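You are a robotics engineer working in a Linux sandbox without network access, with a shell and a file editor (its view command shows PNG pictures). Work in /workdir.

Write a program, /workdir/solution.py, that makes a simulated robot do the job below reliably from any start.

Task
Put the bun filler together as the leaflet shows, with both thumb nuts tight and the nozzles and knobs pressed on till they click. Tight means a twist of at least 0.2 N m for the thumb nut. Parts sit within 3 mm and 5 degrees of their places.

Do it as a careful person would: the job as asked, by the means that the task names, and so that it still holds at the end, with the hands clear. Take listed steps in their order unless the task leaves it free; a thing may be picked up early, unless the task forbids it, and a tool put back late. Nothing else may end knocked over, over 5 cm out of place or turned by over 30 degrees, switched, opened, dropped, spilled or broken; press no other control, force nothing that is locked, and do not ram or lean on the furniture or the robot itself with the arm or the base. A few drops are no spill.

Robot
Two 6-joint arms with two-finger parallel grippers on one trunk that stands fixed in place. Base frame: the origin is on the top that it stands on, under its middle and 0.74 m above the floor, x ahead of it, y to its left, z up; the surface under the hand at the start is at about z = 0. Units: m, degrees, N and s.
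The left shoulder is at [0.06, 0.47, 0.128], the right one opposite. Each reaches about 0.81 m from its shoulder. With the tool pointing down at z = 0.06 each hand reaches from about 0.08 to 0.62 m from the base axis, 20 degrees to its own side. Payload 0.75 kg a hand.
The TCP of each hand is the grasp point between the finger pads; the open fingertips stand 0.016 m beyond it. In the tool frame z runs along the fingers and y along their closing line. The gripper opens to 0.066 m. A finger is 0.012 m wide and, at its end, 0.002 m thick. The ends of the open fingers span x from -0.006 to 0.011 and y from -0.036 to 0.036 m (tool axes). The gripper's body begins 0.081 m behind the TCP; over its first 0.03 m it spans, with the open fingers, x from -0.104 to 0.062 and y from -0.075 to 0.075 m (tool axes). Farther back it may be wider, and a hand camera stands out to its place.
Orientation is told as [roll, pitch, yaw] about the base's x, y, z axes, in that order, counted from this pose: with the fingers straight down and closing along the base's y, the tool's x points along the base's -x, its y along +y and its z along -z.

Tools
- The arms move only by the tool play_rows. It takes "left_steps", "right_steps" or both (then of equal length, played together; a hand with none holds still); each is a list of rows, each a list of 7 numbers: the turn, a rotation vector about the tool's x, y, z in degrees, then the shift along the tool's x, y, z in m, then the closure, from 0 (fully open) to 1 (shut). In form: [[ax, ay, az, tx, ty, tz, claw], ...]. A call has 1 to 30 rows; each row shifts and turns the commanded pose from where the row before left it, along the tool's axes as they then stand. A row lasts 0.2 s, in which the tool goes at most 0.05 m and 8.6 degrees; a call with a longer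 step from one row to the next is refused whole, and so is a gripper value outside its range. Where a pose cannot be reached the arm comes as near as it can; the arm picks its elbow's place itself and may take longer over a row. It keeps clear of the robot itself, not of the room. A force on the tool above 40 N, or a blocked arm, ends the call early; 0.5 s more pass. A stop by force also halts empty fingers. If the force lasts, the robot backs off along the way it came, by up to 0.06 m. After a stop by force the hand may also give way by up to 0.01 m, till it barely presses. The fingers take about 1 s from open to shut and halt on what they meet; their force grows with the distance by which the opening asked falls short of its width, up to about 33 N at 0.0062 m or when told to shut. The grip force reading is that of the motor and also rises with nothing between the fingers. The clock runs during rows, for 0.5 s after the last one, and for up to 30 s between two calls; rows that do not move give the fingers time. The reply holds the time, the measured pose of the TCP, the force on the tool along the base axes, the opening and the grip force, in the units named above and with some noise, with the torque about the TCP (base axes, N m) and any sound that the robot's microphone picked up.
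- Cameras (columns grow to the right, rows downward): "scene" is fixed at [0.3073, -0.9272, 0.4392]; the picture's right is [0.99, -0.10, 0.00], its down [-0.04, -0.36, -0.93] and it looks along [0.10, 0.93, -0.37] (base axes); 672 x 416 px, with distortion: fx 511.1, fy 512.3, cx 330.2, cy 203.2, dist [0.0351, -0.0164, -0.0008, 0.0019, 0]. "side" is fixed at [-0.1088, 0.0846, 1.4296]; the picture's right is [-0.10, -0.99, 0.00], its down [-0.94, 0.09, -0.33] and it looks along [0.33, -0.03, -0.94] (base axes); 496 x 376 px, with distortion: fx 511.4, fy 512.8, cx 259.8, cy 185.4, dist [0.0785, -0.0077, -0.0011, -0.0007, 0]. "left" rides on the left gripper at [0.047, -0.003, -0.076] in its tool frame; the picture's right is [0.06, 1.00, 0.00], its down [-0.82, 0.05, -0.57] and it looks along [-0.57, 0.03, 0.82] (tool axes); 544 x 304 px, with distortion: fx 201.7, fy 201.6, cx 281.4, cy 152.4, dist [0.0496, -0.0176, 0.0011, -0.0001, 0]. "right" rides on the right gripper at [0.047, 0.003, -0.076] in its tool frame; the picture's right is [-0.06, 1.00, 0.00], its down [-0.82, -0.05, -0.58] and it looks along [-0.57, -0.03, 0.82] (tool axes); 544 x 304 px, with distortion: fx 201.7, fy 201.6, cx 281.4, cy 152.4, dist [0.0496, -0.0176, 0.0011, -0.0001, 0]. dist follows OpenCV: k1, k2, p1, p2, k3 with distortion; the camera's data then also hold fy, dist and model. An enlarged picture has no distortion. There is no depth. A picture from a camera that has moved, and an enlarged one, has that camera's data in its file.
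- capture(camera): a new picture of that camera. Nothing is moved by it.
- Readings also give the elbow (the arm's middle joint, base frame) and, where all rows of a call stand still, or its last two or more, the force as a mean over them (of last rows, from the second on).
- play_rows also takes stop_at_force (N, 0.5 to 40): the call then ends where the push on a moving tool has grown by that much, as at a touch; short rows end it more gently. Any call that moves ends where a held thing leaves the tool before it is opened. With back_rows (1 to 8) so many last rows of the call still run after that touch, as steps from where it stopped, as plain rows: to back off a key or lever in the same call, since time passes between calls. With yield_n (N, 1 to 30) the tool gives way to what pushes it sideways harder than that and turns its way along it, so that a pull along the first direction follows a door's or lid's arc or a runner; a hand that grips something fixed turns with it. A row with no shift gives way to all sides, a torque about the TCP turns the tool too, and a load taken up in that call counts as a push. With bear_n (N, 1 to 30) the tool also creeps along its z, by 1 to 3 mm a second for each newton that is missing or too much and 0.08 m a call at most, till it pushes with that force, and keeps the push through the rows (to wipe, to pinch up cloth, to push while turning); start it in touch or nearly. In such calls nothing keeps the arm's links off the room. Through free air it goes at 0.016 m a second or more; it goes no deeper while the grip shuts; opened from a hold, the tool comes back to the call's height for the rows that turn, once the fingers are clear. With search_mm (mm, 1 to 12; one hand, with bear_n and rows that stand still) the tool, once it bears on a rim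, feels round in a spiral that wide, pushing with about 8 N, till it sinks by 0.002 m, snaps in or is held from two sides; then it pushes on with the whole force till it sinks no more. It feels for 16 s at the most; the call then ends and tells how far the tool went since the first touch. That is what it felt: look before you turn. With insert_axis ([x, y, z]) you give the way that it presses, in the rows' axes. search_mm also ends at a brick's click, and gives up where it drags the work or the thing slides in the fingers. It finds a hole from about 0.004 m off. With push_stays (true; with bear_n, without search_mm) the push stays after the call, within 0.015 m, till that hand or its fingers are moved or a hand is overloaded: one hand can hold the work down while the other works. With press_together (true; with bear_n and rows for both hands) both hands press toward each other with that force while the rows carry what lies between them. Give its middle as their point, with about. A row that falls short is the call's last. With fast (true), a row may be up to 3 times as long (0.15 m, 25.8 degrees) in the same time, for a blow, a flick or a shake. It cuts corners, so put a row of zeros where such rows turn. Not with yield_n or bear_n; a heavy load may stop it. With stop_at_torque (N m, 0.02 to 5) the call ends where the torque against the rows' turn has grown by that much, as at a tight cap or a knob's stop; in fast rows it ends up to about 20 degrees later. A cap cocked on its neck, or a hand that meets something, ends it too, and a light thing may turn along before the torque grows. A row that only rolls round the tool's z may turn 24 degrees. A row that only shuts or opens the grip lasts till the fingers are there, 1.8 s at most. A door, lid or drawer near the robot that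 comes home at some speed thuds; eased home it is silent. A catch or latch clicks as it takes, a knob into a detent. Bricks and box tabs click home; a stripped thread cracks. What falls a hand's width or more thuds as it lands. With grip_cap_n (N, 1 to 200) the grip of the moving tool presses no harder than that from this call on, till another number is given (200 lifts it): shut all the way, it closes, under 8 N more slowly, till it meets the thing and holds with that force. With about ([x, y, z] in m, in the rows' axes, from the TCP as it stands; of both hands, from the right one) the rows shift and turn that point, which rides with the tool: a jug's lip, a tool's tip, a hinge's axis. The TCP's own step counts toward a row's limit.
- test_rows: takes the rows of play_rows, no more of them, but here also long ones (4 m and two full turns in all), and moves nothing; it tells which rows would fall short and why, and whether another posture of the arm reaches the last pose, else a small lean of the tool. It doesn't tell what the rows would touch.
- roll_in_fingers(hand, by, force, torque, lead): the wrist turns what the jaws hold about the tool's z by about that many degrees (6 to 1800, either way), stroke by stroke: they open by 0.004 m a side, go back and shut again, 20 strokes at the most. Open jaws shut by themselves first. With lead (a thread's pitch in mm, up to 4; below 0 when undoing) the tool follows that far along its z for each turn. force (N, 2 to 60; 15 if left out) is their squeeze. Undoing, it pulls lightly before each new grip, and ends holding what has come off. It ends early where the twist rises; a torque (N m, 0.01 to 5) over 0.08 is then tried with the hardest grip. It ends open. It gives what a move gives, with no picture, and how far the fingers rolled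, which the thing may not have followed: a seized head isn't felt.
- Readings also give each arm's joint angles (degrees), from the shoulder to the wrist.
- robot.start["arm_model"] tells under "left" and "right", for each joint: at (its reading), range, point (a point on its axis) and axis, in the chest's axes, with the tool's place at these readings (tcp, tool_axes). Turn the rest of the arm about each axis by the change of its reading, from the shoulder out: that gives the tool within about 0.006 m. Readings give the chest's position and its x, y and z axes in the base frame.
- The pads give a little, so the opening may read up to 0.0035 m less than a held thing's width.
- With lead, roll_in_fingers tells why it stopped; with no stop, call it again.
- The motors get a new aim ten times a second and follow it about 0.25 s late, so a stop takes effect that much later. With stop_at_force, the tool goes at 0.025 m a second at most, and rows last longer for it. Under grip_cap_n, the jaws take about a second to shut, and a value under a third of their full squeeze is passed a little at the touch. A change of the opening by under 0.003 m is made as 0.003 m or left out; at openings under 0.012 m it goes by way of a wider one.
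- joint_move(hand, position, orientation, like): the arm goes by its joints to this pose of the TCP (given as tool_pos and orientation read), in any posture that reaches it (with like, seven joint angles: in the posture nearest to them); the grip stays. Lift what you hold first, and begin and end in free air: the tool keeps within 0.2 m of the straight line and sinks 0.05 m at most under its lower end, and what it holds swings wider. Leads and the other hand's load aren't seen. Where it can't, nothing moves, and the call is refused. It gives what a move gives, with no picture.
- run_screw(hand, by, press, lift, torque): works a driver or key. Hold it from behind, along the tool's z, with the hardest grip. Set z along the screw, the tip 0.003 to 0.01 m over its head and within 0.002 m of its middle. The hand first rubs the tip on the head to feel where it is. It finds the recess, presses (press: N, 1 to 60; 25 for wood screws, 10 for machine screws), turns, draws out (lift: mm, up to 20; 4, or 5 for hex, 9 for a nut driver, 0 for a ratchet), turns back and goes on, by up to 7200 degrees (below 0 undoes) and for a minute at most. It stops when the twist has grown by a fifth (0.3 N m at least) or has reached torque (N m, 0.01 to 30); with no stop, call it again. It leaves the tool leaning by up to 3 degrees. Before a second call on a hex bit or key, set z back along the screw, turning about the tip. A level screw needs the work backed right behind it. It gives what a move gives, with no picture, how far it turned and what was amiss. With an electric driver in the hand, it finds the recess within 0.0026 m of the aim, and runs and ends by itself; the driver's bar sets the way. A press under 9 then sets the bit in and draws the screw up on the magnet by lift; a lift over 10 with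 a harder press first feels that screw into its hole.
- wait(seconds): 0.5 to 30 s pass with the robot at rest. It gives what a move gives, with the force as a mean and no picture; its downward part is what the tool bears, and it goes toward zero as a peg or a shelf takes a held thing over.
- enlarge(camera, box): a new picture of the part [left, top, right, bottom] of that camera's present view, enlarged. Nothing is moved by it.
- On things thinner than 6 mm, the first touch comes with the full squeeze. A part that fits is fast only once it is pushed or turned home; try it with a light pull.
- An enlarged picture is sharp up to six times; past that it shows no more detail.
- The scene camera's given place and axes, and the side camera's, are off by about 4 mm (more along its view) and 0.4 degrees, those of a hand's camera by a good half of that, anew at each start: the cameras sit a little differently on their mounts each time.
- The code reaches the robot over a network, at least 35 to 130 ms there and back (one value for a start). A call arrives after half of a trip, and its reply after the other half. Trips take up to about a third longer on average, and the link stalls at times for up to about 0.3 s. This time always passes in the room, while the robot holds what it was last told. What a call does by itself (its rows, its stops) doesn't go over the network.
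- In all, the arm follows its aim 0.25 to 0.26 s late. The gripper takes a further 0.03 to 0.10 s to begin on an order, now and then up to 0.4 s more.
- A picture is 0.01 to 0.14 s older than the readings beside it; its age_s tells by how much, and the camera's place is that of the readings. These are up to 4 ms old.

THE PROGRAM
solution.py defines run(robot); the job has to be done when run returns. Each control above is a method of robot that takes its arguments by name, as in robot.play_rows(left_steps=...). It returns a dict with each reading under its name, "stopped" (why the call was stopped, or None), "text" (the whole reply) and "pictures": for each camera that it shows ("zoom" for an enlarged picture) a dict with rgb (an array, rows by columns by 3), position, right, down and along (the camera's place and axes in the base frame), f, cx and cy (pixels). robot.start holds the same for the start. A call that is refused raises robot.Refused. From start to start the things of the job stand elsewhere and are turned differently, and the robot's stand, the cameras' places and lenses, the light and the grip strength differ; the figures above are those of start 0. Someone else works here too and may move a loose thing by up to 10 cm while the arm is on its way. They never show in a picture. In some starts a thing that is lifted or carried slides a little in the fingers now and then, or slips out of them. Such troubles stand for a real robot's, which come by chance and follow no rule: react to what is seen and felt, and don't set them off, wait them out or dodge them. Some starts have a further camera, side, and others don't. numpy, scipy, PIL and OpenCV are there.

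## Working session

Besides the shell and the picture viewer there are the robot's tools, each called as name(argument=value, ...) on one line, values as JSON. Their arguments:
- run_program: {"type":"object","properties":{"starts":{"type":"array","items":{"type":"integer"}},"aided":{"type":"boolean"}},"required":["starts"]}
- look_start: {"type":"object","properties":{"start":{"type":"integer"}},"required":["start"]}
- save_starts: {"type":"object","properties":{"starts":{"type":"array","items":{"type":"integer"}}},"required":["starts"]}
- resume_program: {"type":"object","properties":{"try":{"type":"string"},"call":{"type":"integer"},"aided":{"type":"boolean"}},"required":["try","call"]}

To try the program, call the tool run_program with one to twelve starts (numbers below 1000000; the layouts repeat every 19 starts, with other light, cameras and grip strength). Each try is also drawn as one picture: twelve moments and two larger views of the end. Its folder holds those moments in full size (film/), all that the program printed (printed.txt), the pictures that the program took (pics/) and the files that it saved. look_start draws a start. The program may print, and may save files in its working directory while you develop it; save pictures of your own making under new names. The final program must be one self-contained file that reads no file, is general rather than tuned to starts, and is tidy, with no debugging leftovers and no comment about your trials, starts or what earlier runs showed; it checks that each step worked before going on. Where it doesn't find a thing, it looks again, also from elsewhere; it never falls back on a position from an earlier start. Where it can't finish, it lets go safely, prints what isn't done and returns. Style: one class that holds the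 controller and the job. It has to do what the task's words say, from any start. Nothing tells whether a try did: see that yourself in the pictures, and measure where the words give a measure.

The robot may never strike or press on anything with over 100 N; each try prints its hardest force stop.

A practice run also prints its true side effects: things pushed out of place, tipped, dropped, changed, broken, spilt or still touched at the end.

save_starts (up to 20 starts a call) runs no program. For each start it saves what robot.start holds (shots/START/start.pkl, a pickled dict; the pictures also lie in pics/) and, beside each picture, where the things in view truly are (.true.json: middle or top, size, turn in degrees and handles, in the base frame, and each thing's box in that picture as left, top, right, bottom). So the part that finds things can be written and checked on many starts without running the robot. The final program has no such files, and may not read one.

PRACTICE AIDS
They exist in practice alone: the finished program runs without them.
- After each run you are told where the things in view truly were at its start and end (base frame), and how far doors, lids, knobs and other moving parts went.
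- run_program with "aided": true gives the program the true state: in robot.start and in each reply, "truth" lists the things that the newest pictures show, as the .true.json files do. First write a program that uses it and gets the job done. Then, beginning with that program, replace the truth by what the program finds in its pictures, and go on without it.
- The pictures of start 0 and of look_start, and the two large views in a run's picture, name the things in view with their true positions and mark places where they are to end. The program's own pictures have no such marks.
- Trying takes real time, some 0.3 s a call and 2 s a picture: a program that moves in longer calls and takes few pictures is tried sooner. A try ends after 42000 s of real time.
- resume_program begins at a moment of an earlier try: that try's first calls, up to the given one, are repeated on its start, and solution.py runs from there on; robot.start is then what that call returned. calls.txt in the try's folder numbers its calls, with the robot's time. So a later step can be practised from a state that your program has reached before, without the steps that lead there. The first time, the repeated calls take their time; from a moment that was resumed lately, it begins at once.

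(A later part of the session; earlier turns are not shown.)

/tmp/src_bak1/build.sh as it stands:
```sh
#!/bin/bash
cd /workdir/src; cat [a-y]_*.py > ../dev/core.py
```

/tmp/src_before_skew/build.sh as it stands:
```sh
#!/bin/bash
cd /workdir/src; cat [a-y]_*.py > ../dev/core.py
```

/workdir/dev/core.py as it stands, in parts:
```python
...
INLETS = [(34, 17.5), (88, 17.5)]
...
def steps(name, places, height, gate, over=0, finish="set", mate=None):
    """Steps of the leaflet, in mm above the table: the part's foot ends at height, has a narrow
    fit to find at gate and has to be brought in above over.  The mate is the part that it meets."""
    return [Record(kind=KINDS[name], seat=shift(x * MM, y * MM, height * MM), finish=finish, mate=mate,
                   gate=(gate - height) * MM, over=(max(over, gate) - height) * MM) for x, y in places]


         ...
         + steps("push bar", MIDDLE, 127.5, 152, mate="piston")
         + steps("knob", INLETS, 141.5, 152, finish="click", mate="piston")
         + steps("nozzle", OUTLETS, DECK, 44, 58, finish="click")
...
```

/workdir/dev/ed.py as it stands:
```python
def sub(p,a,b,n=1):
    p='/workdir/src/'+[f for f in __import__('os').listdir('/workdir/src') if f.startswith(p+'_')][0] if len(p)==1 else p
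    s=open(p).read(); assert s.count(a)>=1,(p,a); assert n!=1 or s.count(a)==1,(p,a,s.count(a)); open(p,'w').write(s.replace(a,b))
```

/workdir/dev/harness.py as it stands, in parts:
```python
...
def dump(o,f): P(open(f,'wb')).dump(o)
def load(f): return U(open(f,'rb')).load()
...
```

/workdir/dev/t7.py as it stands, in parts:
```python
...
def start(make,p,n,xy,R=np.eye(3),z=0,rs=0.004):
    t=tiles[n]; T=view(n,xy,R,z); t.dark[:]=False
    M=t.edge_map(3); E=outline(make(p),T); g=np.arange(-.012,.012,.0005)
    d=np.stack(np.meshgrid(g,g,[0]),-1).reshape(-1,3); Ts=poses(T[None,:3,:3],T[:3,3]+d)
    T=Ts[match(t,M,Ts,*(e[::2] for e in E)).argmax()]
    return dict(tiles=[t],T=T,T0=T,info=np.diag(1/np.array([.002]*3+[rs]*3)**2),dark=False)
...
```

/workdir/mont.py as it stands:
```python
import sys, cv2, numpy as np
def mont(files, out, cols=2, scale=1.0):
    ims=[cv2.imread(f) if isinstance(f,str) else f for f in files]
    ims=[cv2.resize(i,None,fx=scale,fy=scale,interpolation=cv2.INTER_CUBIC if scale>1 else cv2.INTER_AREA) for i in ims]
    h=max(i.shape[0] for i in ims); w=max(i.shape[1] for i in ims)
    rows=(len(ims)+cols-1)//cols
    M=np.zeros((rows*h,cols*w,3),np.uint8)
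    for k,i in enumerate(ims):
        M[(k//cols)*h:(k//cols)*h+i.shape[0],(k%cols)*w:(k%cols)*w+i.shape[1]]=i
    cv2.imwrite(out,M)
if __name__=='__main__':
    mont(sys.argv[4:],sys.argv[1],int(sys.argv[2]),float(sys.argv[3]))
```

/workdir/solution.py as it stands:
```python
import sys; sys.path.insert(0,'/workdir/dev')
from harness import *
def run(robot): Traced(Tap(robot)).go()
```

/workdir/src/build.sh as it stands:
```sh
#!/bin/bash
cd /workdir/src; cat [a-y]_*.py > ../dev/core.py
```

```bash
cd /workdir && cat src/c_vision.py; for r in 045_start29 045_start31 045_start38 047_start33 047_start51 047_start36 047_start27; do grep -h "PRESS 28 True" runs/$r/log.txt | head -4 | awk '{printf "%s | ", $NF}'; echo; done
```

```text
# ---------------------------------------------------------------- seeing
#
# A view is a camera's pose, its tiles (enlarged pictures) and the bodies, as (shapes, pose),
# that may stand in its way.

HUES = {"red": (1, 0.25), "yellow": (44, 0.25), "green": (145, 0.1), "blue": (220, 0.25)}


def tile_of(picture, white):
    rgb = cv2.GaussianBlur((picture["rgb"] / white).astype(np.float32), (0, 0), 0.7)
    gain = 1 / (32 * (cv2.blur(rgb.mean(2), (25, 25))[..., None] + 30))
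    gx, gy = (cv2.Scharr(rgb, cv2.CV_32F, *order) * gain for order in ((1, 0), (0, 1)))
    return Record(rgb=rgb, gx=gx, gy=gy, f=float(picture["f"]), size=np.array(rgb.shape[1::-1]),
                  centre=np.array([picture["cx"], picture["cy"]]) - 0.5,
                  noise=1.5 * float(np.median(np.abs(gx[::3, ::3]))), maps={})


def white_of(picture):
    """The colour cast of a camera that sees mostly grey things."""
    rgb = picture["rgb"].reshape(-1, 3)[::7] + 1.0
    rgb = rgb[rgb.sum(1) > np.median(rgb.sum(1))]
    return np.median(rgb / rgb.mean(1, keepdims=True), 0)


def camera_pose(picture):
    u, _, v = np.linalg.svd(np.c_[picture["right"], picture["down"], picture["along"]])
    return pose(u @ v, picture["position"])


def pixels(tile, points):
    """Where points, given in the camera's frame, fall in the tile, and whether they do."""
    uv = points[..., :2] / np.maximum(points[..., 2:], 1e-3) * tile.f + tile.centre
    return uv, ((uv > 2) & (uv < tile.size - 3)).all(-1) & (points[..., Z] > 0.02)


def in_sight(eye, points, bodies):
    free = np.ones(len(points), bool)
    for shapes, T in bodies:
        back = inverse(T)
        local_eye, local = moved(back, eye[None])[0], moved(back, points)
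        for shape in shapes:
            free[free] = ~shape.hides(local_eye, local[free])
    return free


def outline(view, shapes, T, bodies=()):
    """Points, tangents and weights, in the body's frame, of the edges that the view shows."""
    eye = (inverse(T) @ view.pose)[:3, 3]
    points, tangents, normals, weights = map(np.concatenate, zip(*(shape.edges(eye) for shape in shapes)))
    keep = weights > 0
    lifted = points[keep] + 0.15 * MM * normals[keep] + 0.3 * MM * unit(eye - points[keep])
    keep[keep] = in_sight(view.pose[:3, 3], moved(T, lifted), [*view.bodies, (shapes, T), *bodies])
    return points[keep], tangents[keep], weights[keep]


def edge_map(tile, slack):
    """For eight directions, how well an edge of that direction shows within slack pixels."""
    if slack not in tile.maps:
        xx, yy, xy = (cv2.GaussianBlur(a.sum(2), (0, 0), 0.8)
                      for a in (tile.gx * tile.gx, tile.gy * tile.gy, tile.gx * tile.gy))
        c, s = xx - yy, 2 * xy
        power = np.hypot(c, s) + 1e-12
        strength = power / (power + 6 * np.median(power[::3, ::3]))
        disc = cv2.getStructuringElement(cv2.MORPH_ELLIPSE, (2 * slack + 1,) * 2)
        layers = []
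        for angle in np.arange(8, dtype=np.float32) * np.float32(np.pi / 4):
            agreeing = strength * np.maximum((c * np.cos(angle) + s * np.sin(angle)) / power, 0) ** 2
            layers.append(cv2.GaussianBlur(cv2.dilate(agreeing, disc), (0, 0), 0.5 + slack / 2))
        tile.maps[slack] = np.array(layers) - 0.6 * np.roll(layers, 4, 0)
    return tile.maps[slack]


def match(view, tile, slack, poses, edges, most=120):
    """How well an outline agrees with the picture at each of many poses."""
    points, tangents, weights = (a[::len(a) // most + 1].astype(np.float32) for a in edges)
    relative = (inverse(view.pose) @ poses).astype(np.float32)
    points, tangents = moved(relative, points), tangents @ np.swapaxes(relative[:, :3, :3], 1, 2)
    uv, inside = pixels(tile, points)
    along = tangents[..., :2] * points[..., 2:] - points[..., :2] * tangents[..., 2:]
    layer = np.round(np.arctan2(along[..., X], -along[..., Y]) * 8 / np.pi).astype(int) % 8
    uv = np.where(inside[..., None], uv + 0.5, 0).astype(int)
    scores = np.where(inside, edge_map(tile, slack)[layer, uv[..., Y], uv[..., X]], 0.1)
    return scores @ weights / (weights.sum() + 1e-9)


def probe(view, tile, T, edges, reach):
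    """The picture's edges that cross each outline point's normal within reach pixels."""
    points, tangents, weights = edges
    relative = inverse(view.pose) @ T
    seen = moved(relative, points)
    uv, keep = pixels(tile, seen)
    along = pixels(tile, moved(relative, points + 1e-4 * tangents))[0] - uv
    keep &= length(along) * seen[:, Z] > 0.2e-4 * tile.f
    if not keep.any():
        return None
    uv, along = uv[keep], unit(along[keep])
    across = np.c_[-along[:, Y], along[:, X]]
    steps = np.arange(-reach - 1, reach + 2)
    rakes = [((uv + side * along)[:, None] + steps[:, None] * across[:, None]).astype(np.float32)
             for side in (-1.3, 0, 1.3)]
    gx, gy = (sum(cv2.remap(g, rake, None, cv2.INTER_LINEAR) for rake in rakes) / 5.2 for g in (tile.gx, tile.gy))
    slope, skew = (length(gx * d[:, X, None, None] + gy * d[:, Y, None, None]) for d in (across, along))
    left, middle, right = slope[:, :-2], slope[:, 1:-1], slope[:, 2:]
    power = np.maximum(middle - 1.3 * skew[:, 1:-1] - 0.8 * tile.noise, 0) ** 2
    trust = ((middle > left) & (middle >= right)) * power / (power + (2 * tile.noise + 0.002) ** 2)
    trust *= 0.7 + 0.3 * middle / (middle.max(1, keepdims=True) + 1e-9)
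    offset = steps[1:-1] + (0.5 * (right - left) / np.maximum(2 * middle - left - right, 1e-9)).clip(-1, 1)
    best = np.argsort(-trust, 1)[:, :4]
    return Record(view=view, tile=tile, points=points[keep], weights=weights[keep], across=across,
                  found=(uv * across).sum(1)[:, None] + np.take_along_axis(offset, best, 1),
                  trust=np.take_along_axis(trust, best, 1))


def fit(view, shapes, guess, spread, bodies=(), start=None, reaches=(8, 4, 3)):
    """Fits a body, expected at guess with covariance spread, to the view's edges.

    Returns its pose, the information that the picture gave, the share of its outline that was
    found (quality) and how much outline there was to look for (extent).
    """
    T, prior = guess if start is None else start, np.linalg.inv(spread)
    for reach in reaches:
        edges = outline(view, shapes, T, bodies)
        probes = [p for tile in view.tiles for p in [probe(view, tile, T, edges, reach)] if p]
        if not probes:
            return Record(pose=guess, information=np.zeros((6, 6)), quality=0, extent=0, probes=[])
        for blur in np.geomspace(reach / 2, max(reach / 5, 0.7), 6):
            relative = inverse(view.pose) @ T
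            information, pull = np.zeros((6, 6)), np.zeros(6)
            for p in probes:
                seen = moved(relative, p.points)
                miss = p.found - (pixels(p.tile, seen)[0] * p.across).sum(1)[:, None]
                share = p.trust * np.exp(-0.5 * (miss / blur) ** 2)
                p.hit, total = share.max(1), share.sum(1)
                weight = p.weights * total / (total + 0.25) / (2 * blur) ** 2
                depth = np.maximum(seen[:, 2:], 0.02)
                rate = np.c_[p.across, -(p.across * seen[:, :2] / depth).sum(1)] * p.tile.f / depth
                rate = rate @ relative[:3, :3]
                rate = np.c_[rate, np.cross(p.points, rate)]
                information += rate.T @ (rate * weight[:, None])
                pull += rate.T @ (weight * (share * miss).sum(1) / (total + 1e-12))
            T = T @ twist(np.linalg.solve(information + prior, pull - prior @ untwist(inverse(guess) @ T)))
    extent = sum(p.weights.sum() for p in probes)
    return Record(pose=T, information=information, extent=extent, probes=probes,
                  quality=sum(p.weights @ p.hit for p in probes) / (extent + 4))


def seek(view, shapes, guess, spread, bodies=(), slacks=(5, 2)):
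    """Like fit, for a body that may be many pixels from where it is expected."""
    random, root = np.random.default_rng(0), np.linalg.cholesky(spread)
    tile, starts = view.tiles[0], [guess]
    for number, slack in enumerate(slacks):
        kept = []
        for start in starts:
            edges = outline(view, shapes, start, bodies)
            trials = start @ twist(random.normal(size=(1500 // len(starts), 6)) @ root.T * 0.3 ** number)
            kept += list(trials[np.argsort(-match(view, tile, slack, trials, edges))[:4 // len(starts)]])
        starts = kept
    fits = [fit(view, shapes, guess, spread, bodies, start) for start in [guess] + starts]
    return max(fits, key=lambda found: found.quality)


def sweep(view, shapes, stances, spots, slack):
    """For each stance, the score and the pose of its best match on one of the spots."""
    found = []
    for stance in stances:
        edges = outline(Record(pose=view.pose, bodies=[]), shapes, pose(place=spots.mean(0)) @ stance)
        trials = pose(place=spots) @ stance
        scores = match(view, view.tiles[0], slack, trials, edges, 70)
        found.append((scores.max(), trials[scores.argmax()]))
    return sorted(found, key=lambda option: -option[0])


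def tint(tile, colour):
    """Where the tile shows that colour."""
    if colour not in tile.maps:
        hue, saturation, value = cv2.split(cv2.cvtColor(tile.rgb, cv2.COLOR_RGB2HSV))
        if colour in HUES:
            wanted, least = HUES[colour]
            shown = (np.abs((hue - wanted + 180) % 360 - 180) < 21) & (saturation > least) & (value > 12)
        elif colour == "black":
            shown = (saturation < 0.4) & (value < 0.8 * np.percentile(value, 70))
        else:
            shown = saturation < 0.2
        tile.maps[colour] = shown.astype(np.float32)
    return tile.maps[colour]


def sample(view, tile, image, points):
    """The image's values where it shows the points, and whether it does."""
    uv, inside = pixels(tile, moved(inverse(view.pose), points))
    uv = np.where(inside[:, None], uv + 0.5, 0).astype(int)
    return image[uv[:, Y], uv[:, X]] * inside, inside


def colour_share(view, kind, T, bodies=()):
    """How much of what can be seen of a part at T has its colour."""
    eye, points = view.pose[:3, 3], moved(T, kind.skin)
    points = points[in_sight(eye, points + 0.5 * MM * unit(eye - points), [*view.bodies, (kind.shapes, T), *bodies])]
    shown, inside = sample(view, view.tiles[-1], tint(view.tiles[-1], kind.colour), points)
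    return shown.sum() / max(inside.sum(), 1)


def middle_of(kind, T):
    return (T @ lift(kind.height / 2))[:3, 3]


def on_filler(kind, T):
    return moved(T, kind.skin)[:, Z].min() > 0.02


def guesses(view, kind, spots, bodies):
    """Poses, with their scores, at which a wide view may show a part of that kind resting on a spot."""
    tile, found = view.tiles[0], []
    busy = cv2.blur((length(np.dstack([tile.gx, tile.gy])) > 6 * tile.noise + 0.02).astype(np.float32), (15, 15))
    promise = np.minimum(busy / 0.1, cv2.blur(tint(tile, kind.colour), (7, 7)) / 0.4)
    for number, stance in enumerate(kind.stances):
        middles = spots + middle_of(kind, stance)
        likely = sample(view, tile, promise, middles)[0] >= 1
        likely[likely] = in_sight(view.pose[:3, 3], middles[likely], bodies)
        turns = np.arange(0, 180, 6) if not kind.turned else np.arange(0, 360, 15) if stance[Z, Z] ** 2 < 0.9 else [0]
        patches = np.floor(spots[likely, :2] / 0.05) @ (1, 1000)
        for patch in np.unique(patches):
            score, T = sweep(view, kind.shapes, spin(Z, np.array(turns) * DEG) @ stance,
                             spots[likely][patches == patch], 1)[0]
            found.append(Record(kind=kind, pose=T, score=score, stance=number, middle=middle_of(kind, T)))
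    return found


def table_doubt(kind, T, millimetres):
    """Covariance of a part that rests about so many mm from T; on the filler it may lean."""
    round_from_above = kind.turned and abs(T[Z, Z]) > 0.9
    level, lean = inverse(T) @ pose(place=middle_of(kind, T)), 3 if on_filler(kind, T) else 0.5
    return doubt((millimetres, millimetres, 1.5), (lean, lean, 0.05 if round_from_above else millimetres), level)


def at_rest(kind, T):
    """The resting pose nearest to T that has the part's grip in the same place."""
    stance = kind.stances[np.abs(kind.stances[:, Z, Z] - T[Z, Z]).argmin()]
    if not kind.turned:
        stance = spin(Z, heading(T)) @ stance
    elif abs(stance[Z, Z]) < 0.9:
        stance = spin(Z, np.arctan2(T[Y, Z], T[X, Z])) @ stance
    return pose(stance[:3, :3], (T @ lift(kind.grip))[:3, 3]) @ lift(-kind.grip)
0:-0.4,-1.0,1.1/6 | 0:-0.9,-0.2,0.5/1 | 0:-0.4,1.3,-0.8/6 | 0:-1.2,-0.4,-1.0/12 | 
0:0.5,0.1,2.4/9 | 0:-0.5,0.1,1.4/8 | 0:-1.7,-1.5,0.5/5 | 0:0.2,0.2,-0.7/12 | 
0:0.0,-0.4,1.9/12 | 0:0.0,-0.1,0.7/4 | 0:0.1,-0.2,-1.0/10 | 0:-0.4,-0.1,-0.8/8 | 
0:0.6,0.5,0.1/12 | 0:-0.4,-0.4,0.5/10 | 0:-0.1,0.2,0.1/12 | 0:0.2,-0.8,-0.6/8 | 
0:-0.0,-0.7,1.1/12 | 0:0.2,0.4,1.2/9 | 0:0.2,-0.1,-1.5/10 | 0:0.3,-0.3,-0.9/12 | 
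0:-0.2,-1.1,-2.3/6 | 0:0.5,0.6,1.1/15 | 0:0.8,0.3,-0.9/9 | 0:-0.2,0.2,-1.4/6 | 
0:0.3,-0.0,2.4/10 | 0:0.6,-0.1,2.1/8 | 0:0.4,0.5,1.6/11 | 
```

```bash
cd /workdir && export PYTHONPATH=dev:$PYTHONPATH && python - <<'E'
from ed import *
sub('b','steps("knob", INLETS, 141.5,','steps("knob", INLETS, 142.5,')
E
bash src/build.sh; cp dev/core.py solution.py; awk 'length>120' solution.py; python -c "import solution"
```

```text
(no output)
```

run_program(starts=[22,23,24])

```text
start 22: the program ran to its end; ended at 1570 s after 1190 calls; force stops 0; side effects: none; picture: runs/048_start22/film.png
truly, at the start (base frame, m): filler base middle [0.397, -0.03, 0.076], turned -90.0 degrees; inlet valve middle [0.223, -0.129, 0.011], turned -15.0 degrees; outlet valve middle [0.502, -0.176, 0.011], turned -11.0 degrees; pump barrel middle [0.399, 0.182, 0.035], turned 104.0 degrees; piston middle [0.507, -0.045, 0.044], turned -97.0 degrees; rod guide middle [0.23, -0.391, 0.008], turned -113.0 degrees; inlet valve middle [0.251, -0.2, 0.011], turned -144.0 degrees; outlet valve middle [0.24, 0.138, 0.011], turned 126.0 degrees; pump barrel middle [0.339, 0.258, 0.035], turned 80.0 degrees; piston middle [0.487, -0.255, 0.044], turned 12.0 degrees; rod guide middle [0.404, -0.245, 0.008], turned -90.0 degrees; clamp plate middle [0.129, 0.265, 0.005], turned 46.0 degrees; push bar middle [0.437, 0.275, 0.007], turned -148.0 degrees; hopper lid middle [0.606, 0.331, 0.018], turned 118.0 degrees; thumb nut middle [0.281, -0.08, 0.011], turned -3.0 degrees; nozzle middle [0.169, -0.205, 0.018], turned 171.0 degrees
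truly, at the end (base frame, m): filler base middle [0.397, -0.03, 0.076], turned -90.0 degrees; inlet valve middle [0.416, -0.062, 0.047], turned -30.0 degrees; pump barrel middle [0.414, -0.117, 0.071], turned 73.0 degrees; piston middle [0.414, -0.117, 0.108], turned -101.0 degrees; rod guide middle [0.414, -0.117, 0.108], turned -97.0 degrees; inlet valve middle [0.415, -0.116, 0.047], turned -160.0 degrees; outlet valve middle [0.359, -0.117, 0.047], turned 81.0 degrees; pump barrel middle [0.414, -0.063, 0.071], turned 0.0 degrees; piston middle [0.414, -0.064, 0.108], turned 32.0 degrees; rod guide middle [0.414, -0.064, 0.108], turned -60.0 degrees; clamp plate middle [0.415, -0.089, 0.048], turned 90.0 degrees; push bar middle [0.415, -0.091, 0.135], turned 90.0 degrees; hopper lid middle [0.402, 0.083, 0.161], turned 88.0 degrees; thumb nut middle [0.415, -0.005, 0.063], turned 20.0 degrees; nozzle middle [0.361, -0.117, 0.071], turned -101.0 degrees; thumb nut middle [0.415, -0.175, 0.063], turned 27.0 degrees
The bun filler is put together.

start 23: the program ran to its end; ended at 2843 s after 1913 calls; force stops 0; side effects: none; picture: runs/048_start23/film.png
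truly, at the start (base frame, m): filler base middle [0.398, 0.17, 0.076], turned -90.0 degrees; inlet valve middle [0.138, 0.036, 0.011], turned -80.0 degrees; outlet valve middle [0.252, -0.135, 0.011], turned -113.0 degrees; pump barrel middle [0.27, 0.474, 0.035], turned 40.0 degrees; piston middle [0.472, -0.088, 0.044], turned 6.0 degrees; rod guide middle [0.54, -0.238, 0.008], turned -56.0 degrees; inlet valve middle [0.339, -0.119, 0.011], turned -47.0 degrees; outlet valve middle [0.429, -0.118, 0.011], turned 177.0 degrees; pump barrel middle [0.288, 0.351, 0.035], turned 100.0 degrees; piston middle [0.261, 0.12, 0.044], turned 55.0 degrees; rod guide middle [0.268, 0.235, 0.008], turned -153.0 degrees; clamp plate middle [0.135, 0.221, 0.005], turned 50.0 degrees; push bar middle [0.503, 0.449, 0.007], turned 110.0 degrees; hopper lid middle [0.636, 0.505, 0.018], turned -36.0 degrees; thumb nut middle [0.344, -0.21, 0.011], turned -94.0 degrees; nozzle middle [0.19, -0.045, 0.018], turned 134.0 degrees
truly, at the end (base frame, m): filler base middle [0.397, 0.17, 0.076], turned -90.0 degrees; inlet valve middle [0.415, 0.136, 0.047], turned -80.0 degrees; outlet valve middle [0.359, 0.136, 0.047], turned -68.0 degrees; pump barrel middle [0.415, 0.137, 0.071], turned 1.0 degrees; piston middle [0.414, 0.083, 0.108], turned 55.0 degrees; rod guide middle [0.414, 0.084, 0.108], turned 2.0 degrees; inlet valve middle [0.415, 0.082, 0.047], turned -18.0 degrees; outlet valve middle [0.359, 0.083, 0.047], turned -133.0 degrees; pump barrel middle [0.414, 0.083, 0.071], turned 25.0 degrees; piston middle [0.415, 0.137, 0.108], turned 75.0 degrees; rod guide middle [0.415, 0.137, 0.108], turned -153.0 degrees; clamp plate middle [0.415, 0.11, 0.048], turned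 90.0 degrees; push bar middle [0.414, 0.11, 0.135], turned 89.0 degrees; hopper lid middle [0.403, 0.283, 0.161], turned -66.0 degrees; thumb nut middle [0.415, 0.195, 0.063], turned 81.0 degrees; nozzle middle [0.359, 0.083, 0.07], turned 11.0 degrees
Setback: the thumb nut is not between the fingers
Setback: no thumb nut is to be seen
Setback: no thumb nut is to be seen
Setback: no thumb nut is to be seen
Setback: no thumb nut is to be seen
Setback: no thumb nut is to be seen
The bun filler is put together.

start 24: the program ran to its end; ended at 1500 s after 1107 calls; force stops 0; side effects: none; picture: runs/048_start24/film.png
truly, at the start (base frame, m): filler base middle [0.38, -0.033, 0.076], turned -94.0 degrees; inlet valve middle [0.154, 0.005, 0.011], turned -145.0 degrees; outlet valve middle [0.378, 0.269, 0.011], turned 176.0 degrees; pump barrel middle [0.268, 0.364, 0.035], turned -159.0 degrees; piston middle [0.48, -0.294, 0.044], turned 78.0 degrees; rod guide middle [0.497, -0.156, 0.008], turned 106.0 degrees; inlet valve middle [0.186, 0.052, 0.011], turned 104.0 degrees; outlet valve middle [0.256, 0.091, 0.011], turned 81.0 degrees; pump barrel middle [0.354, 0.196, 0.035], turned -122.0 degrees; piston middle [0.402, -0.389, 0.044], turned 156.0 degrees; rod guide middle [0.495, -0.418, 0.008], turned 90.0 degrees; clamp plate middle [0.142, 0.208, 0.005], turned -124.0 degrees; push bar middle [0.412, 0.349, 0.007], turned 78.0 degrees; hopper lid middle [0.617, 0.266, 0.018], turned 71.0 degrees; thumb nut middle [0.304, -0.37, 0.011], turned -21.0 degrees; nozzle middle [0.251, -0.194, 0.018], turned 25.0 degrees
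truly, at the end (base frame, m): filler base middle [0.38, -0.033, 0.076], turned -94.0 degrees; inlet valve middle [0.396, -0.067, 0.047], turned 153.0 degrees; outlet valve middle [0.337, -0.117, 0.047], turned 112.0 degrees; pump barrel middle [0.392, -0.12, 0.071], turned 134.0 degrees; piston middle [0.392, -0.12, 0.108], turned 101.0 degrees; rod guide middle [0.396, -0.068, 0.108], turned 132.0 degrees; inlet valve middle [0.392, -0.121, 0.047], turned 71.0 degrees; outlet valve middle [0.339, -0.064, 0.048], turned 63.0 degrees; pump barrel middle [0.396, -0.068, 0.071], turned -139.0 degrees; piston middle [0.396, -0.068, 0.108], turned -160.0 degrees; rod guide middle [0.393, -0.12, 0.108], turned 132.0 degrees; clamp plate middle [0.394, -0.093, 0.048], turned -94.0 degrees; push bar middle [0.395, -0.094, 0.135], turned 86.0 degrees; hopper lid middle [0.617, 0.266, 0.018], turned 71.0 degrees; thumb nut middle [0.388, -0.179, 0.063], turned 26.0 degrees; nozzle middle [0.251, -0.194, 0.018], turned 25.0 degrees
Setback: the right hand does not get to its place
Setback: the right arm falls short of its goal
Setback: the right arm falls short of its goal
Setback: the right arm falls short of its goal
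Setback: the right arm falls short of its goal
Setback: the right arm falls short of its goal
Setback: the right arm falls short of its goal
Setback: the right arm falls short of its goal
Setback: the right arm falls short of its goal
Setback: the right arm falls short of its goal
Not fitted: knob, nozzle, nozzle, lid
```

View /workdir/runs/048_start24/film.png

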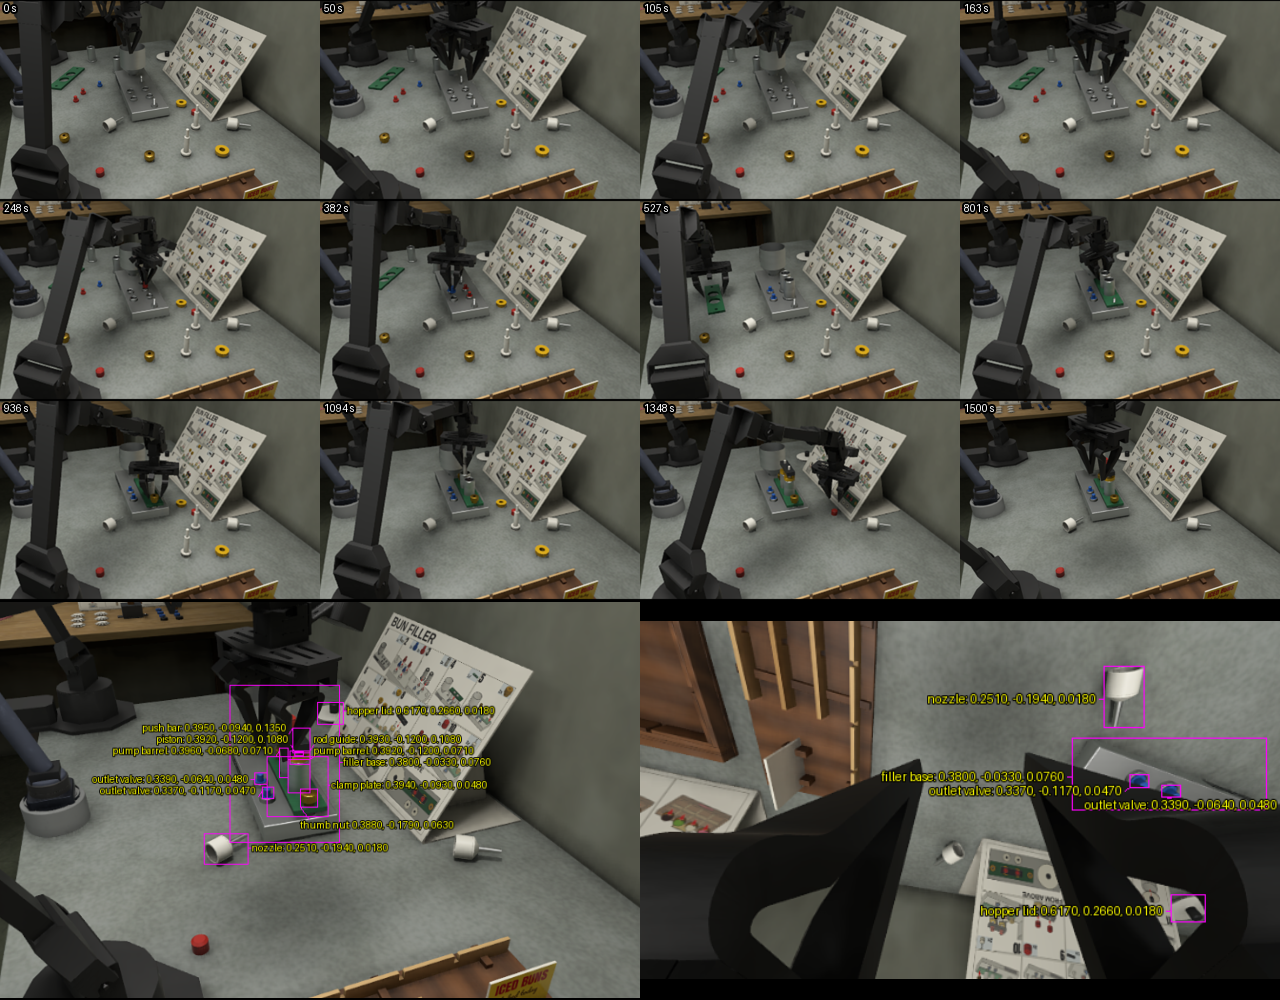

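View /workdir/runs/048_start23/film.png

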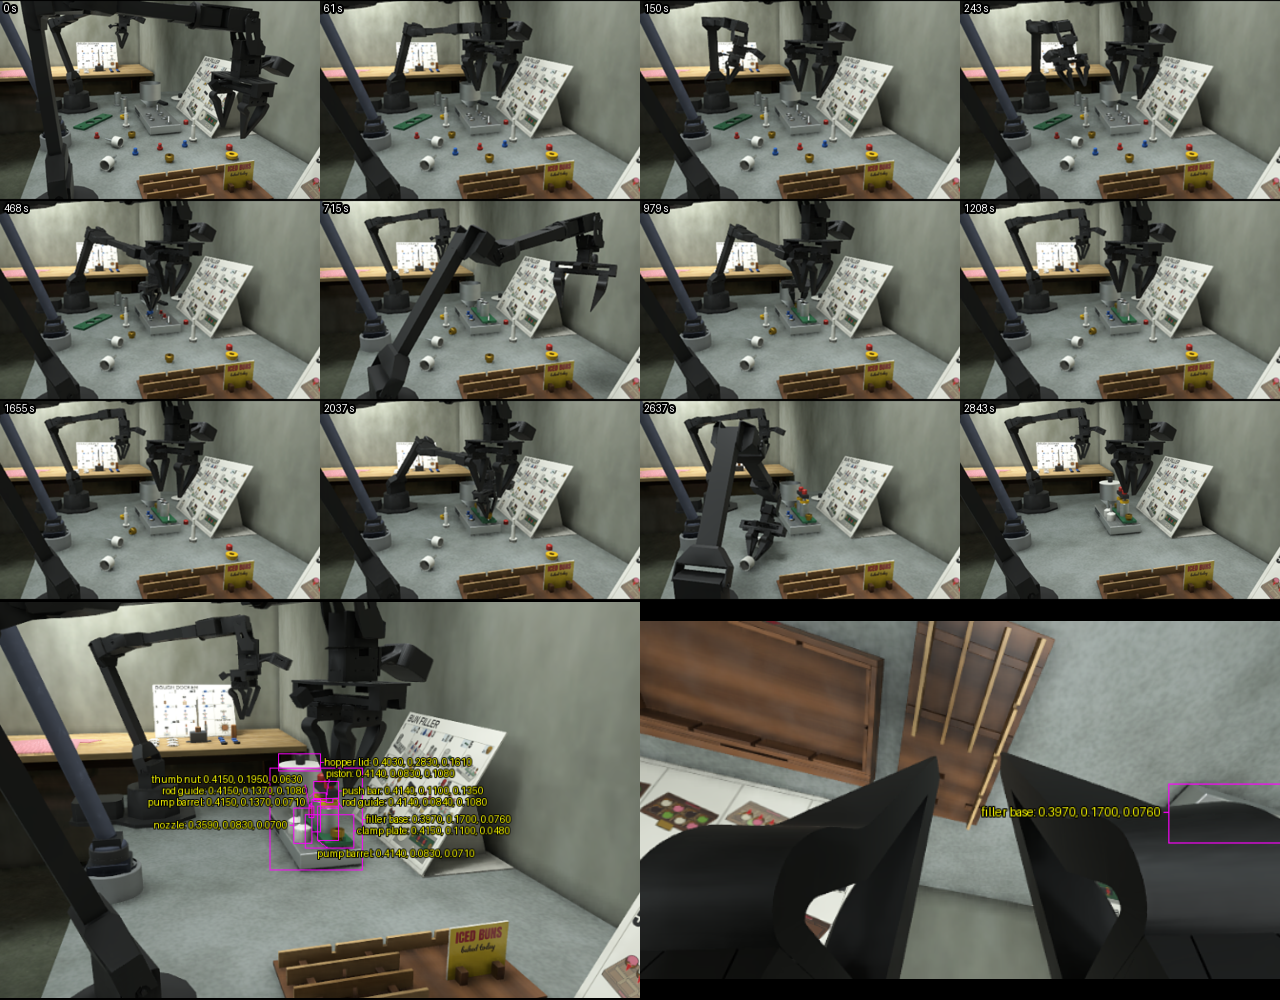

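```bash
cd /workdir; ls runs/048_start24 runs/048_start24/pics | head -30; ls runs/048_start24/pics | wc -l; tail -75 runs/048_start24/calls.txt | cut -c1-220
```

```text
runs/048_start24:
calls.txt
film
film.png
pics
printed.txt
solution.py

runs/048_start24/pics:
000_left.json
000_left.png
000_right.json
000_right.png
000_scene.json
000_scene.png
000_side.json
000_side.png
002_zoom.json
002_zoom.png
003_zoom.json
003_zoom.png
005_zoom.json
005_zoom.png
006_zoom.json
006_zoom.png
007_zoom.json
007_zoom.png
008_zoom.json
008_zoom.png
012_zoom.json
448
1033 1380.7 s play_rows
1034 1380.8 s enlarge
1035 1381.9 s play_rows
1036 1382.6 s play_rows
1037 1383.4 s play_rows
1038 1384.3 s play_rows
1039 1385.7 s play_rows
1040 1386.9 s play_rows
1041 1391.2 s play_rows
1042 1392.0 s play_rows
1043 1392.7 s play_rows
1044 1393.7 s play_rows
1045 1395.0 s play_rows
1046 1396.4 s play_rows
1047 1397.6 s play_rows
1048 1404.2 s play_rows
1049 1404.9 s play_rows
1050 1405.7 s play_rows
1051 1406.5 s play_rows
1052 1407.4 s play_rows
1053 1409.2 s play_rows
1054 1410.5 s play_rows
1055 1411.7 s play_rows
1056 1418.3 s play_rows
1057 1420.7 s play_rows
1058 1421.4 s play_rows
1059 1422.2 s play_rows
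1060 1423.1 s play_rows
1061 1424.5 s play_rows
1062 1425.8 s play_rows
1063 1427.2 s play_rows
1064 1431.7 s play_rows
1065 1432.5 s play_rows
1066 1433.2 s play_rows
1067 1434.0 s play_rows
1068 1434.9 s play_rows
1069 1436.3 s play_rows
1070 1437.4 s play_rows
1071 1442.0 s play_rows
1072 1442.7 s play_rows
1073 1443.5 s play_rows
1074 1444.2 s play_rows
1075 1445.6 s play_rows
1076 1447.0 s play_rows
1077 1448.3 s play_rows
1078 1454.2 s play_rows
1079 1455.0 s play_rows
1080 1455.8 s play_rows
1081 1456.5 s play_rows
1082 1457.9 s play_rows
1083 1459.2 s play_rows
1084 1460.5 s play_rows
1085 1467.2 s play_rows
1086 1468.7 s play_rows
1087 1469.5 s play_rows
1088 1470.2 s play_rows
1089 1471.0 s play_rows
1090 1472.3 s play_rows
1091 1473.7 s play_rows
1092 1475.1 s play_rows
1093 1478.7 s play_rows
1094 1479.4 s play_rows
1095 1480.2 s play_rows
1096 1480.9 s play_rows
1097 1482.3 s play_rows
1098 1483.6 s play_rows
1099 1485.0 s play_rows
1100 1490.0 s play_rows
1101 1490.8 s play_rows
1102 1491.5 s play_rows
1103 1492.3 s play_rows
1104 1493.6 s play_rows
1105 1495.0 s play_rows
1106 1495.9 s play_rows
1107 1499.5 s play_rows
```

```bash
cd /workdir && ls runs/048_start24/pics | grep png | sort -n | tail -8; sed -n 1005,1036p runs/048_start24/calls.txt | tr '\n' ';'; for f in $(ls runs/048_start24/pics | grep json | sort -n | tail -4); do python -c "
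import json;d=json.load(open('runs/048_start24/pics/$f'));print('$f',{k:d[k] for k in d if k in('position','along','right','f')})"; done; python mont.py /tmp/m.png 3 0.6 $(ls runs/048_start24/pics | grep png | sort -n | tail -6 | sed 's|^|runs/048_start24/pics/|'); ls runs/048_start24/film
```

```text
1067_zoom.png
1069_zoom.png
1073_zoom.png
1075_zoom.png
1076_zoom.png
1088_zoom.png
1089_zoom.png
1092_zoom.png
1005 1343.0 s enlarge;1006 1343.0 s enlarge;1007 1345.3 s play_rows;1008 1347.9 s play_rows;1009 1348.0 s enlarge;1010 1349.8 s play_rows;1011 1349.8 s enlarge;1012 1351.4 s play_rows;1013 1352.7 s play_rows;1014 1354.1 s play_rows;1015 1354.1 s enlarge;1016 1357.5 s play_rows;1017 1357.6 s enlarge;1018 1357.7 s enlarge;1019 1359.9 s play_rows;1020 1361.2 s play_rows;1021 1364.4 s play_rows;1022 1365.3 s play_rows;1023 1366.3 s play_rows;1024 1367.2 s play_rows;1025 1368.4 s play_rows;1026 1370.4 s play_rows;1027 1371.9 s play_rows;1028 1373.2 s play_rows;1029 1375.2 s play_rows;1030 1375.2 s enlarge;1031 1375.3 s enlarge;1032 1377.3 s play_rows;1033 1380.7 s play_rows;1034 1380.8 s enlarge;1035 1381.9 s play_rows;1036 1382.6 s play_rows;1076_zoom.json {'position': [0.3662, -0.1162, 0.2631], 'right': [-0.7881, 0.6149, 0.0259], 'along': [0.3981, 0.5415, -0.7406], 'f': 476.6}
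1088_zoom.json {'position': [0.3611, -0.1335, 0.2817], 'right': [-0.8245, 0.5649, 0.0339], 'along': [0.402, 0.6268, -0.6674], 'f': 205.4}
1089_zoom.json {'position': [0.3611, -0.1335, 0.2817], 'right': [-0.8245, 0.5649, 0.034], 'along': [0.402, 0.6269, -0.6674], 'f': 655.3}
1092_zoom.json {'position': [0.1273, -0.3888, 0.1418], 'right': [-0.173, 0.985, 0.0003], 'along': [0.6138, 0.108, -0.782], 'f': 604.1}
00_0s.png
01_50s.png
02_105s.png
03_163s.png
04_248s.png
05_382s.png
06_527s.png
07_801s.png
08_936s.png
09_1094s.png
10_1348s.png
11_1500s.png
```

View /tmp/m.png

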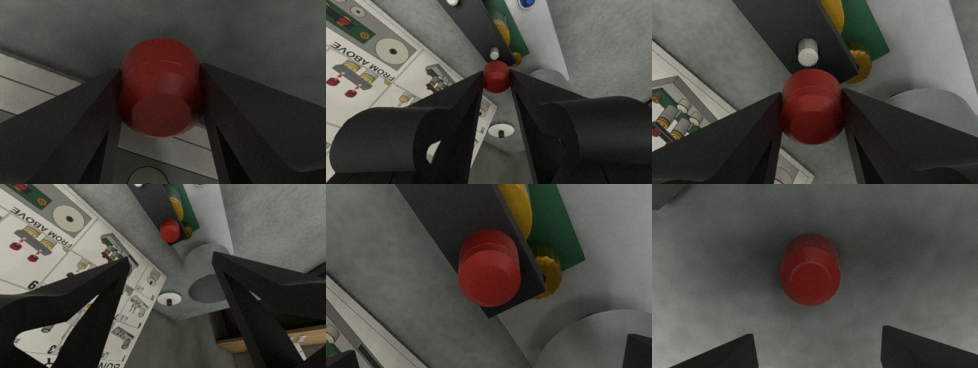

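```bash
cd /workdir && cat > solution.py <<'E'
import pickle
def run(robot):
    print(robot.start['text'])
    pickle.dump({k:v for k,v in robot.start.items() if k!='pictures'},open('start.pkl','wb'))
    for rows in ([[0,0,0,0,0,0,0.5]]*2,[[0,0,0,0,0,-0.005,0.5]]*4,[[0,0,0,0,0,0.005,0.5]]*6):
        print('TEST',robot.test_rows(right_steps=rows)['text'])
        print(robot.play_rows(right_steps=rows)['text'])
E
grep -rh -i "out of reach" runs/*/texts.txt | sed 's/[0-9.-]\+/N/g' | sort | uniq -c | sort -rn | head
```

```text
     24 right hand out of reach, approached as far as the arm can: row N (row N: the arm would meet the robot's body; short by N m and N degrees)
     22 left hand out of reach, approached as far as the arm can: row N (row N: joint N, N at its end (N is at the shoulder); short by N m and N degrees)
      7 left hand out of reach, approached as far as the arm can: row N (row N: the arm is stretched; short by N m and N degrees)
      6 right hand out of reach, approached as far as the arm can: row N (row N: joint N at its end (N is at the shoulder); short by N m and N degrees)
      5 left hand out of reach, approached as far as the arm can: row N (row N: joint N at its end (N is at the shoulder); short by N m and N degrees)
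      4 right hand out of reach, approached as far as the arm can: row N (row N: the arm is stretched; short by N m and N degrees)
      3 left hand out of reach, approached as far as the arm can: row N (row N: joint N, N, N at its end (N is at the shoulder); short by N m and N degrees)
      2 right hand out of reach, approached as far as the arm can: row N (row N: the arm would meet the other arm; short by N m and N degrees)
      2 right hand out of reach, approached as far as the arm can: row N (row N: the arm can't take that pose from this posture; short by N m and N degrees)
```

resume_program(try="048_start24", call=1036)

```text
start 24: the program ran to its end; ended at 1387 s after 6 calls; force stops 0; side effects: none; picture: runs/049_start24/film.png
truly, at the start (base frame, m): filler base middle [0.38, -0.033, 0.076], turned -94.0 degrees; inlet valve middle [0.154, 0.005, 0.011], turned -145.0 degrees; outlet valve middle [0.378, 0.269, 0.011], turned 176.0 degrees; pump barrel middle [0.268, 0.364, 0.035], turned -159.0 degrees; piston middle [0.48, -0.294, 0.044], turned 78.0 degrees; rod guide middle [0.497, -0.156, 0.008], turned 106.0 degrees; inlet valve middle [0.186, 0.052, 0.011], turned 104.0 degrees; outlet valve middle [0.256, 0.091, 0.011], turned 81.0 degrees; pump barrel middle [0.354, 0.196, 0.035], turned -122.0 degrees; piston middle [0.402, -0.389, 0.044], turned 156.0 degrees; rod guide middle [0.495, -0.418, 0.008], turned 90.0 degrees; clamp plate middle [0.142, 0.208, 0.005], turned -124.0 degrees; push bar middle [0.412, 0.349, 0.007], turned 78.0 degrees; hopper lid middle [0.617, 0.266, 0.018], turned 71.0 degrees; thumb nut middle [0.304, -0.37, 0.011], turned -21.0 degrees; nozzle middle [0.251, -0.194, 0.018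], turned 25.0 degrees
truly, at the end (base frame, m): filler base middle [0.38, -0.033, 0.076], turned -94.0 degrees; inlet valve middle [0.396, -0.067, 0.047], turned 153.0 degrees; outlet valve middle [0.337, -0.117, 0.047], turned 112.0 degrees; pump barrel middle [0.392, -0.12, 0.071], turned 134.0 degrees; piston middle [0.392, -0.12, 0.108], turned 101.0 degrees; rod guide middle [0.396, -0.068, 0.108], turned 132.0 degrees; inlet valve middle [0.392, -0.121, 0.047], turned 71.0 degrees; outlet valve middle [0.339, -0.064, 0.048], turned 63.0 degrees; pump barrel middle [0.396, -0.068, 0.071], turned -139.0 degrees; piston middle [0.396, -0.068, 0.108], turned -160.0 degrees; rod guide middle [0.393, -0.12, 0.108], turned 132.0 degrees; clamp plate middle [0.394, -0.093, 0.048], turned -94.0 degrees; push bar middle [0.395, -0.094, 0.135], turned 86.0 degrees; hopper lid middle [0.617, 0.266, 0.018], turned 71.0 degrees; thumb nut middle [0.388, -0.179, 0.063], turned 26.0 degrees; nozzle middle [0.251, -0.194, 0.018], turned 25.0 degrees
t_elbow: [0.009, 0.4901, 0.4291]
right_tool_pos: [0.1771, -0.3811, 0.0532]
right_orientation: [-0.2, -3.6, 13.4]
right_force: [-0.7, 0.2, 4.6]
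right_mean force: [-0.79, -0.28, 4.53]
right_torque: [-0.17, 0.15, 0.03]
right_gripper_width: 0.0339
right_gripper_force: 0.1
right_joint angles: [39.6, -34.3, 0.0, 155.8, -2.1, 55.4, 27.3]
right_elbow: [-0.032, -0.5461, 0.4093]
right joints allow a turn about the tool's z of: [0.0, -50.0]
chest position: [0.0001, -0.0001, 0.1281]
chest axes: [[1.0, 0.0, 0.0], [0.0, 1.0, 0.0], [0.0, 0.0, 1.0]]
TEST every row is in reach
time_s: 1385.0
left_tool_pos: [0.2812, 0.3841, 0.2686]
left_orientation: [0.2, 1.3, -24.5]
left_force: [0.9, -0.9, 0.7]
left_torque: [0.02, -0.01, 0.0]
left_gripper_width: 0.037
left_gripper_force: 0.0
left_joint angles: [21.4, -21.7, 0.0, 104.1, -0.3, 98.9, -3.1]
left_elbow: [0.0081, 0.49, 0.4289]
right_tool_pos: [0.1725, -0.385, 0.0666]
right_orientation: [-0.9, -2.4, 13.5]
right_force: [1.9, 0.1, -6.4]
right_torque: [0.11, -0.26, 0.03]
right_gripper_width: 0.0339
right_gripper_force: 0.1
right_joint angles: [39.7, -36.8, 0.0, 154.1, -2.1, 60.9, 27.2]
right_elbow: [-0.0409, -0.5541, 0.4041]
right joints allow a turn about the tool's z of: [10.0, -60.0]
chest position: [0.0001, -0.0001, 0.1281]
chest axes: [[1.0, 0.0, 0.0], [0.0, 1.0, 0.0], [0.0, 0.0, 1.0]]
TEST right hand would fall short: row 5, 6 (row 5: the arm would meet the robot's body; short by 0.005 m and 0.0 degrees; no clear posture reaches the last pose from here; it does with the tool turned by [-15.0, -3.0, -1.0] degrees about the base axes)
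time_s: 1386.6
left_tool_pos: [0.2812, 0.3841, 0.2686]
left_orientation: [0.2, 1.3, -24.5]
left_force: [0.7, 0.7, 0.0]
left_torque: [0.03, 0.03, -0.05]
left_gripper_width: 0.037
left_gripper_force: 0.0
left_joint angles: [21.4, -21.7, 0.0, 104.1, -0.3, 98.9, -3.1]
left_elbow: [0.0081, 0.49, 0.4289]
right_tool_pos: [0.1771, -0.381, 0.0541]
right_orientation: [-0.1, -3.7, 13.4]
right_force: [-1.6, 0.8, 5.1]
right_torque: [-0.15, 0.23, -0.05]
right_gripper_width: 0.0339
right_gripper_force: 0.1
right_joint angles: [39.6, -34.5, 0.0, 155.7, -2.1, 55.6, 27.2]
right_elbow: [-0.033, -0.547, 0.4091]
right hand out of reach, approached as far as the arm can: row 5 (row 5: the arm would meet the robot's body; short by 0.005 m and 0.0 degrees)
right joints allow a turn about the tool's z of: [0.0, -50.0]
chest position: [0.0001, -0.0001, 0.1281]
chest axes: [[1.0, 0.0, 0.0], [0.0, 1.0, 0.0], [0.0, 0.0, 1.0]]
```

```bash
cd /workdir && head -c 2500 runs/049_start24/printed.txt | grep -v "^left\|^chest"; for f in $(grep -l "meet the robot's body" runs/*/texts.txt); do echo $f; grep -B9 "meet the robot's body" $f | grep -E "right_tool_pos|right_joint|meet|right_orient" | cut -c1-190 | tail -12; done
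```

```text
time_s: 1382.6
right_tool_pos: [0.1772, -0.381, 0.0534]
right_orientation: [-0.2, -3.7, 13.4]
right_force: [-0.8, 0.2, 4.6]
right_torque: [-0.17, 0.11, -0.06]
right_gripper_width: 0.0339
right_gripper_force: 0.1
right_joint angles: [39.6, -34.3, 0.0, 155.8, -2.1, 55.4, 27.3]
right_elbow: [-0.0329, -0.5469, 0.409]
right hand out of reach, approached as far as the arm can: row 1 (row 1: the arm would meet the robot's body; short by 0.011 m and 1.0 degrees)
right joints allow a turn about the tool's z of: [0.0, -50.0]
TEST every row is in reach
time_s: 1383.6
right_tool_pos: [0.1771, -0.3811, 0.0532]
right_orientation: [-0.2, -3.6, 13.4]
right_force: [-0.7, 0.2, 4.6]
right_mean force: [-0.79, -0.28, 4.53]
right_torque: [-0.17, 0.15, 0.03]
right_gripper_width: 0.0339
right_gripper_force: 0.1
right_joint angles: [39.6, -34.3, 0.0, 155.8, -2.1, 55.4, 27.3]
right_elbow: [-0.032, -0.5461, 0.4093]
right joints allow a turn about the tool's z of: [0.0, -50.0]
TEST every row is in reach
time_s: 1385.0
right_tool_pos: [0.1725, -0.385, 0.0666]
right_orientation: [-0.9, -2.4, 13.5]
right_force: [1.9, 0.1, -6.4]
right_torque: [0.11, -0.26, 0.03]
right_gripper_width: 0.0339
right_gripper_force: 0.1
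right_joint angles: [39.7, -36.8, 0.0, 154.1, -2.1, 60.9, 27.2]
right_elbow: [-0.0409, -0.5541, 0.4041]
right joints allow a turn about the tool's z of: [10.0, -60.0]
runs/042_start32/texts.txt
right_tool_pos: [0.1081, -0.1677, 0.0372]
right_orientation: [-3.0, 38.9, 115.7]
right_joint angles: [92.2, 23.9, 0.0, 104.5, -17.4, 87.3, -18.2]
right hand out of reach, approached as far as the arm can: row 1 (row 1: the arm would meet the robot's body; short by 0.006 m and 0.0 degrees)
right_tool_pos: [0.1082, -0.1669, 0.0385]
right_orientation: [-3.0, 38.9, 115.4]
right_joint angles: [92.1, 23.8, 0.0, 104.2, -17.3, 87.7, -18.2]
right hand out of reach, approached as far as the arm can: row 2 (row 2: the arm would meet the robot's body; short by 0.007 m and 0.0 degrees)
right_tool_pos: [0.1083, -0.1671, 0.0373]
right_orientation: [-2.9, 38.9, 115.5]
right_joint angles: [92.1, 24.0, 0.0, 104.2, -17.3, 87.5, -18.2]
right hand out of reach, approached as far as the arm can: row 1 (row 1: the arm would meet the robot's body; short by 0.004 m and 0.0 degrees)
runs/044_start40/texts.txt
right_tool_pos: [0.1223, -0.3281, 0.0355]
right_orientation: [-1.7, -4.5, 32.7]
right_joint angles: [71.7, -28.2, 0.0, 156.6, -5.5, 49.4, 42.5]
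right hand out of reach, approached as far as the arm can: row 1 (row 1: the arm would meet the robot's body; short by 0.007 m and 1.0 degrees)
right_tool_pos: [0.1226, -0.3275, 0.0347]
right_orientation: [-1.7, -4.6, 32.7]
right_joint angles: [71.7, -28.0, 0.0, 156.6, -5.5, 49.1, 42.5]
right hand out of reach, approached as far as the arm can: row 1 (row 1: the arm would meet the robot's body; short by 0.006 m and 0.0 degrees)
right_tool_pos: [0.1225, -0.3277, 0.0345]
right_orientation: [-1.7, -4.5, 32.7]
right_joint angles: [71.7, -28.0, 0.0, 156.6, -5.5, 49.1, 42.5]
right hand out of reach, approached as far as the arm can: row 1 (row 1: the arm would meet the robot's body; short by 0.006 m and 1.0 degrees)
runs/047_start33/texts.txt
right_tool_pos: [0.1657, -0.3239, 0.0289]
right_orientation: [-1.3, -13.7, 63.4]
right_joint angles: [52.7, -29.1, 0.0, 160.0, 2.1, 35.5, -12.2]
right hand out of reach, approached as far as the arm can: row 1 (row 1: the arm would meet the robot's body; short by 0.006 m and 0.0 degrees)
right_tool_pos: [0.1656, -0.324, 0.0288]
right_orientation: [-1.3, -13.7, 63.4]
right_joint angles: [52.7, -29.1, 0.0, 160.0, 2.1, 35.5, -12.2]
right hand out of reach, approached as far as the arm can: row 1 (row 1: the arm would meet the robot's body; short by 0.005 m and 0.0 degrees)
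right_tool_pos: [0.1656, -0.3241, 0.0286]
right_orientation: [-1.3, -13.7, 63.4]
right_joint angles: [52.7, -29.1, 0.0, 160.0, 2.1, 35.5, -12.2]
right hand out of reach, approached as far as the arm can: row 1 (row 1: the arm would meet the robot's body; short by 0.006 m and 0.0 degrees)
```

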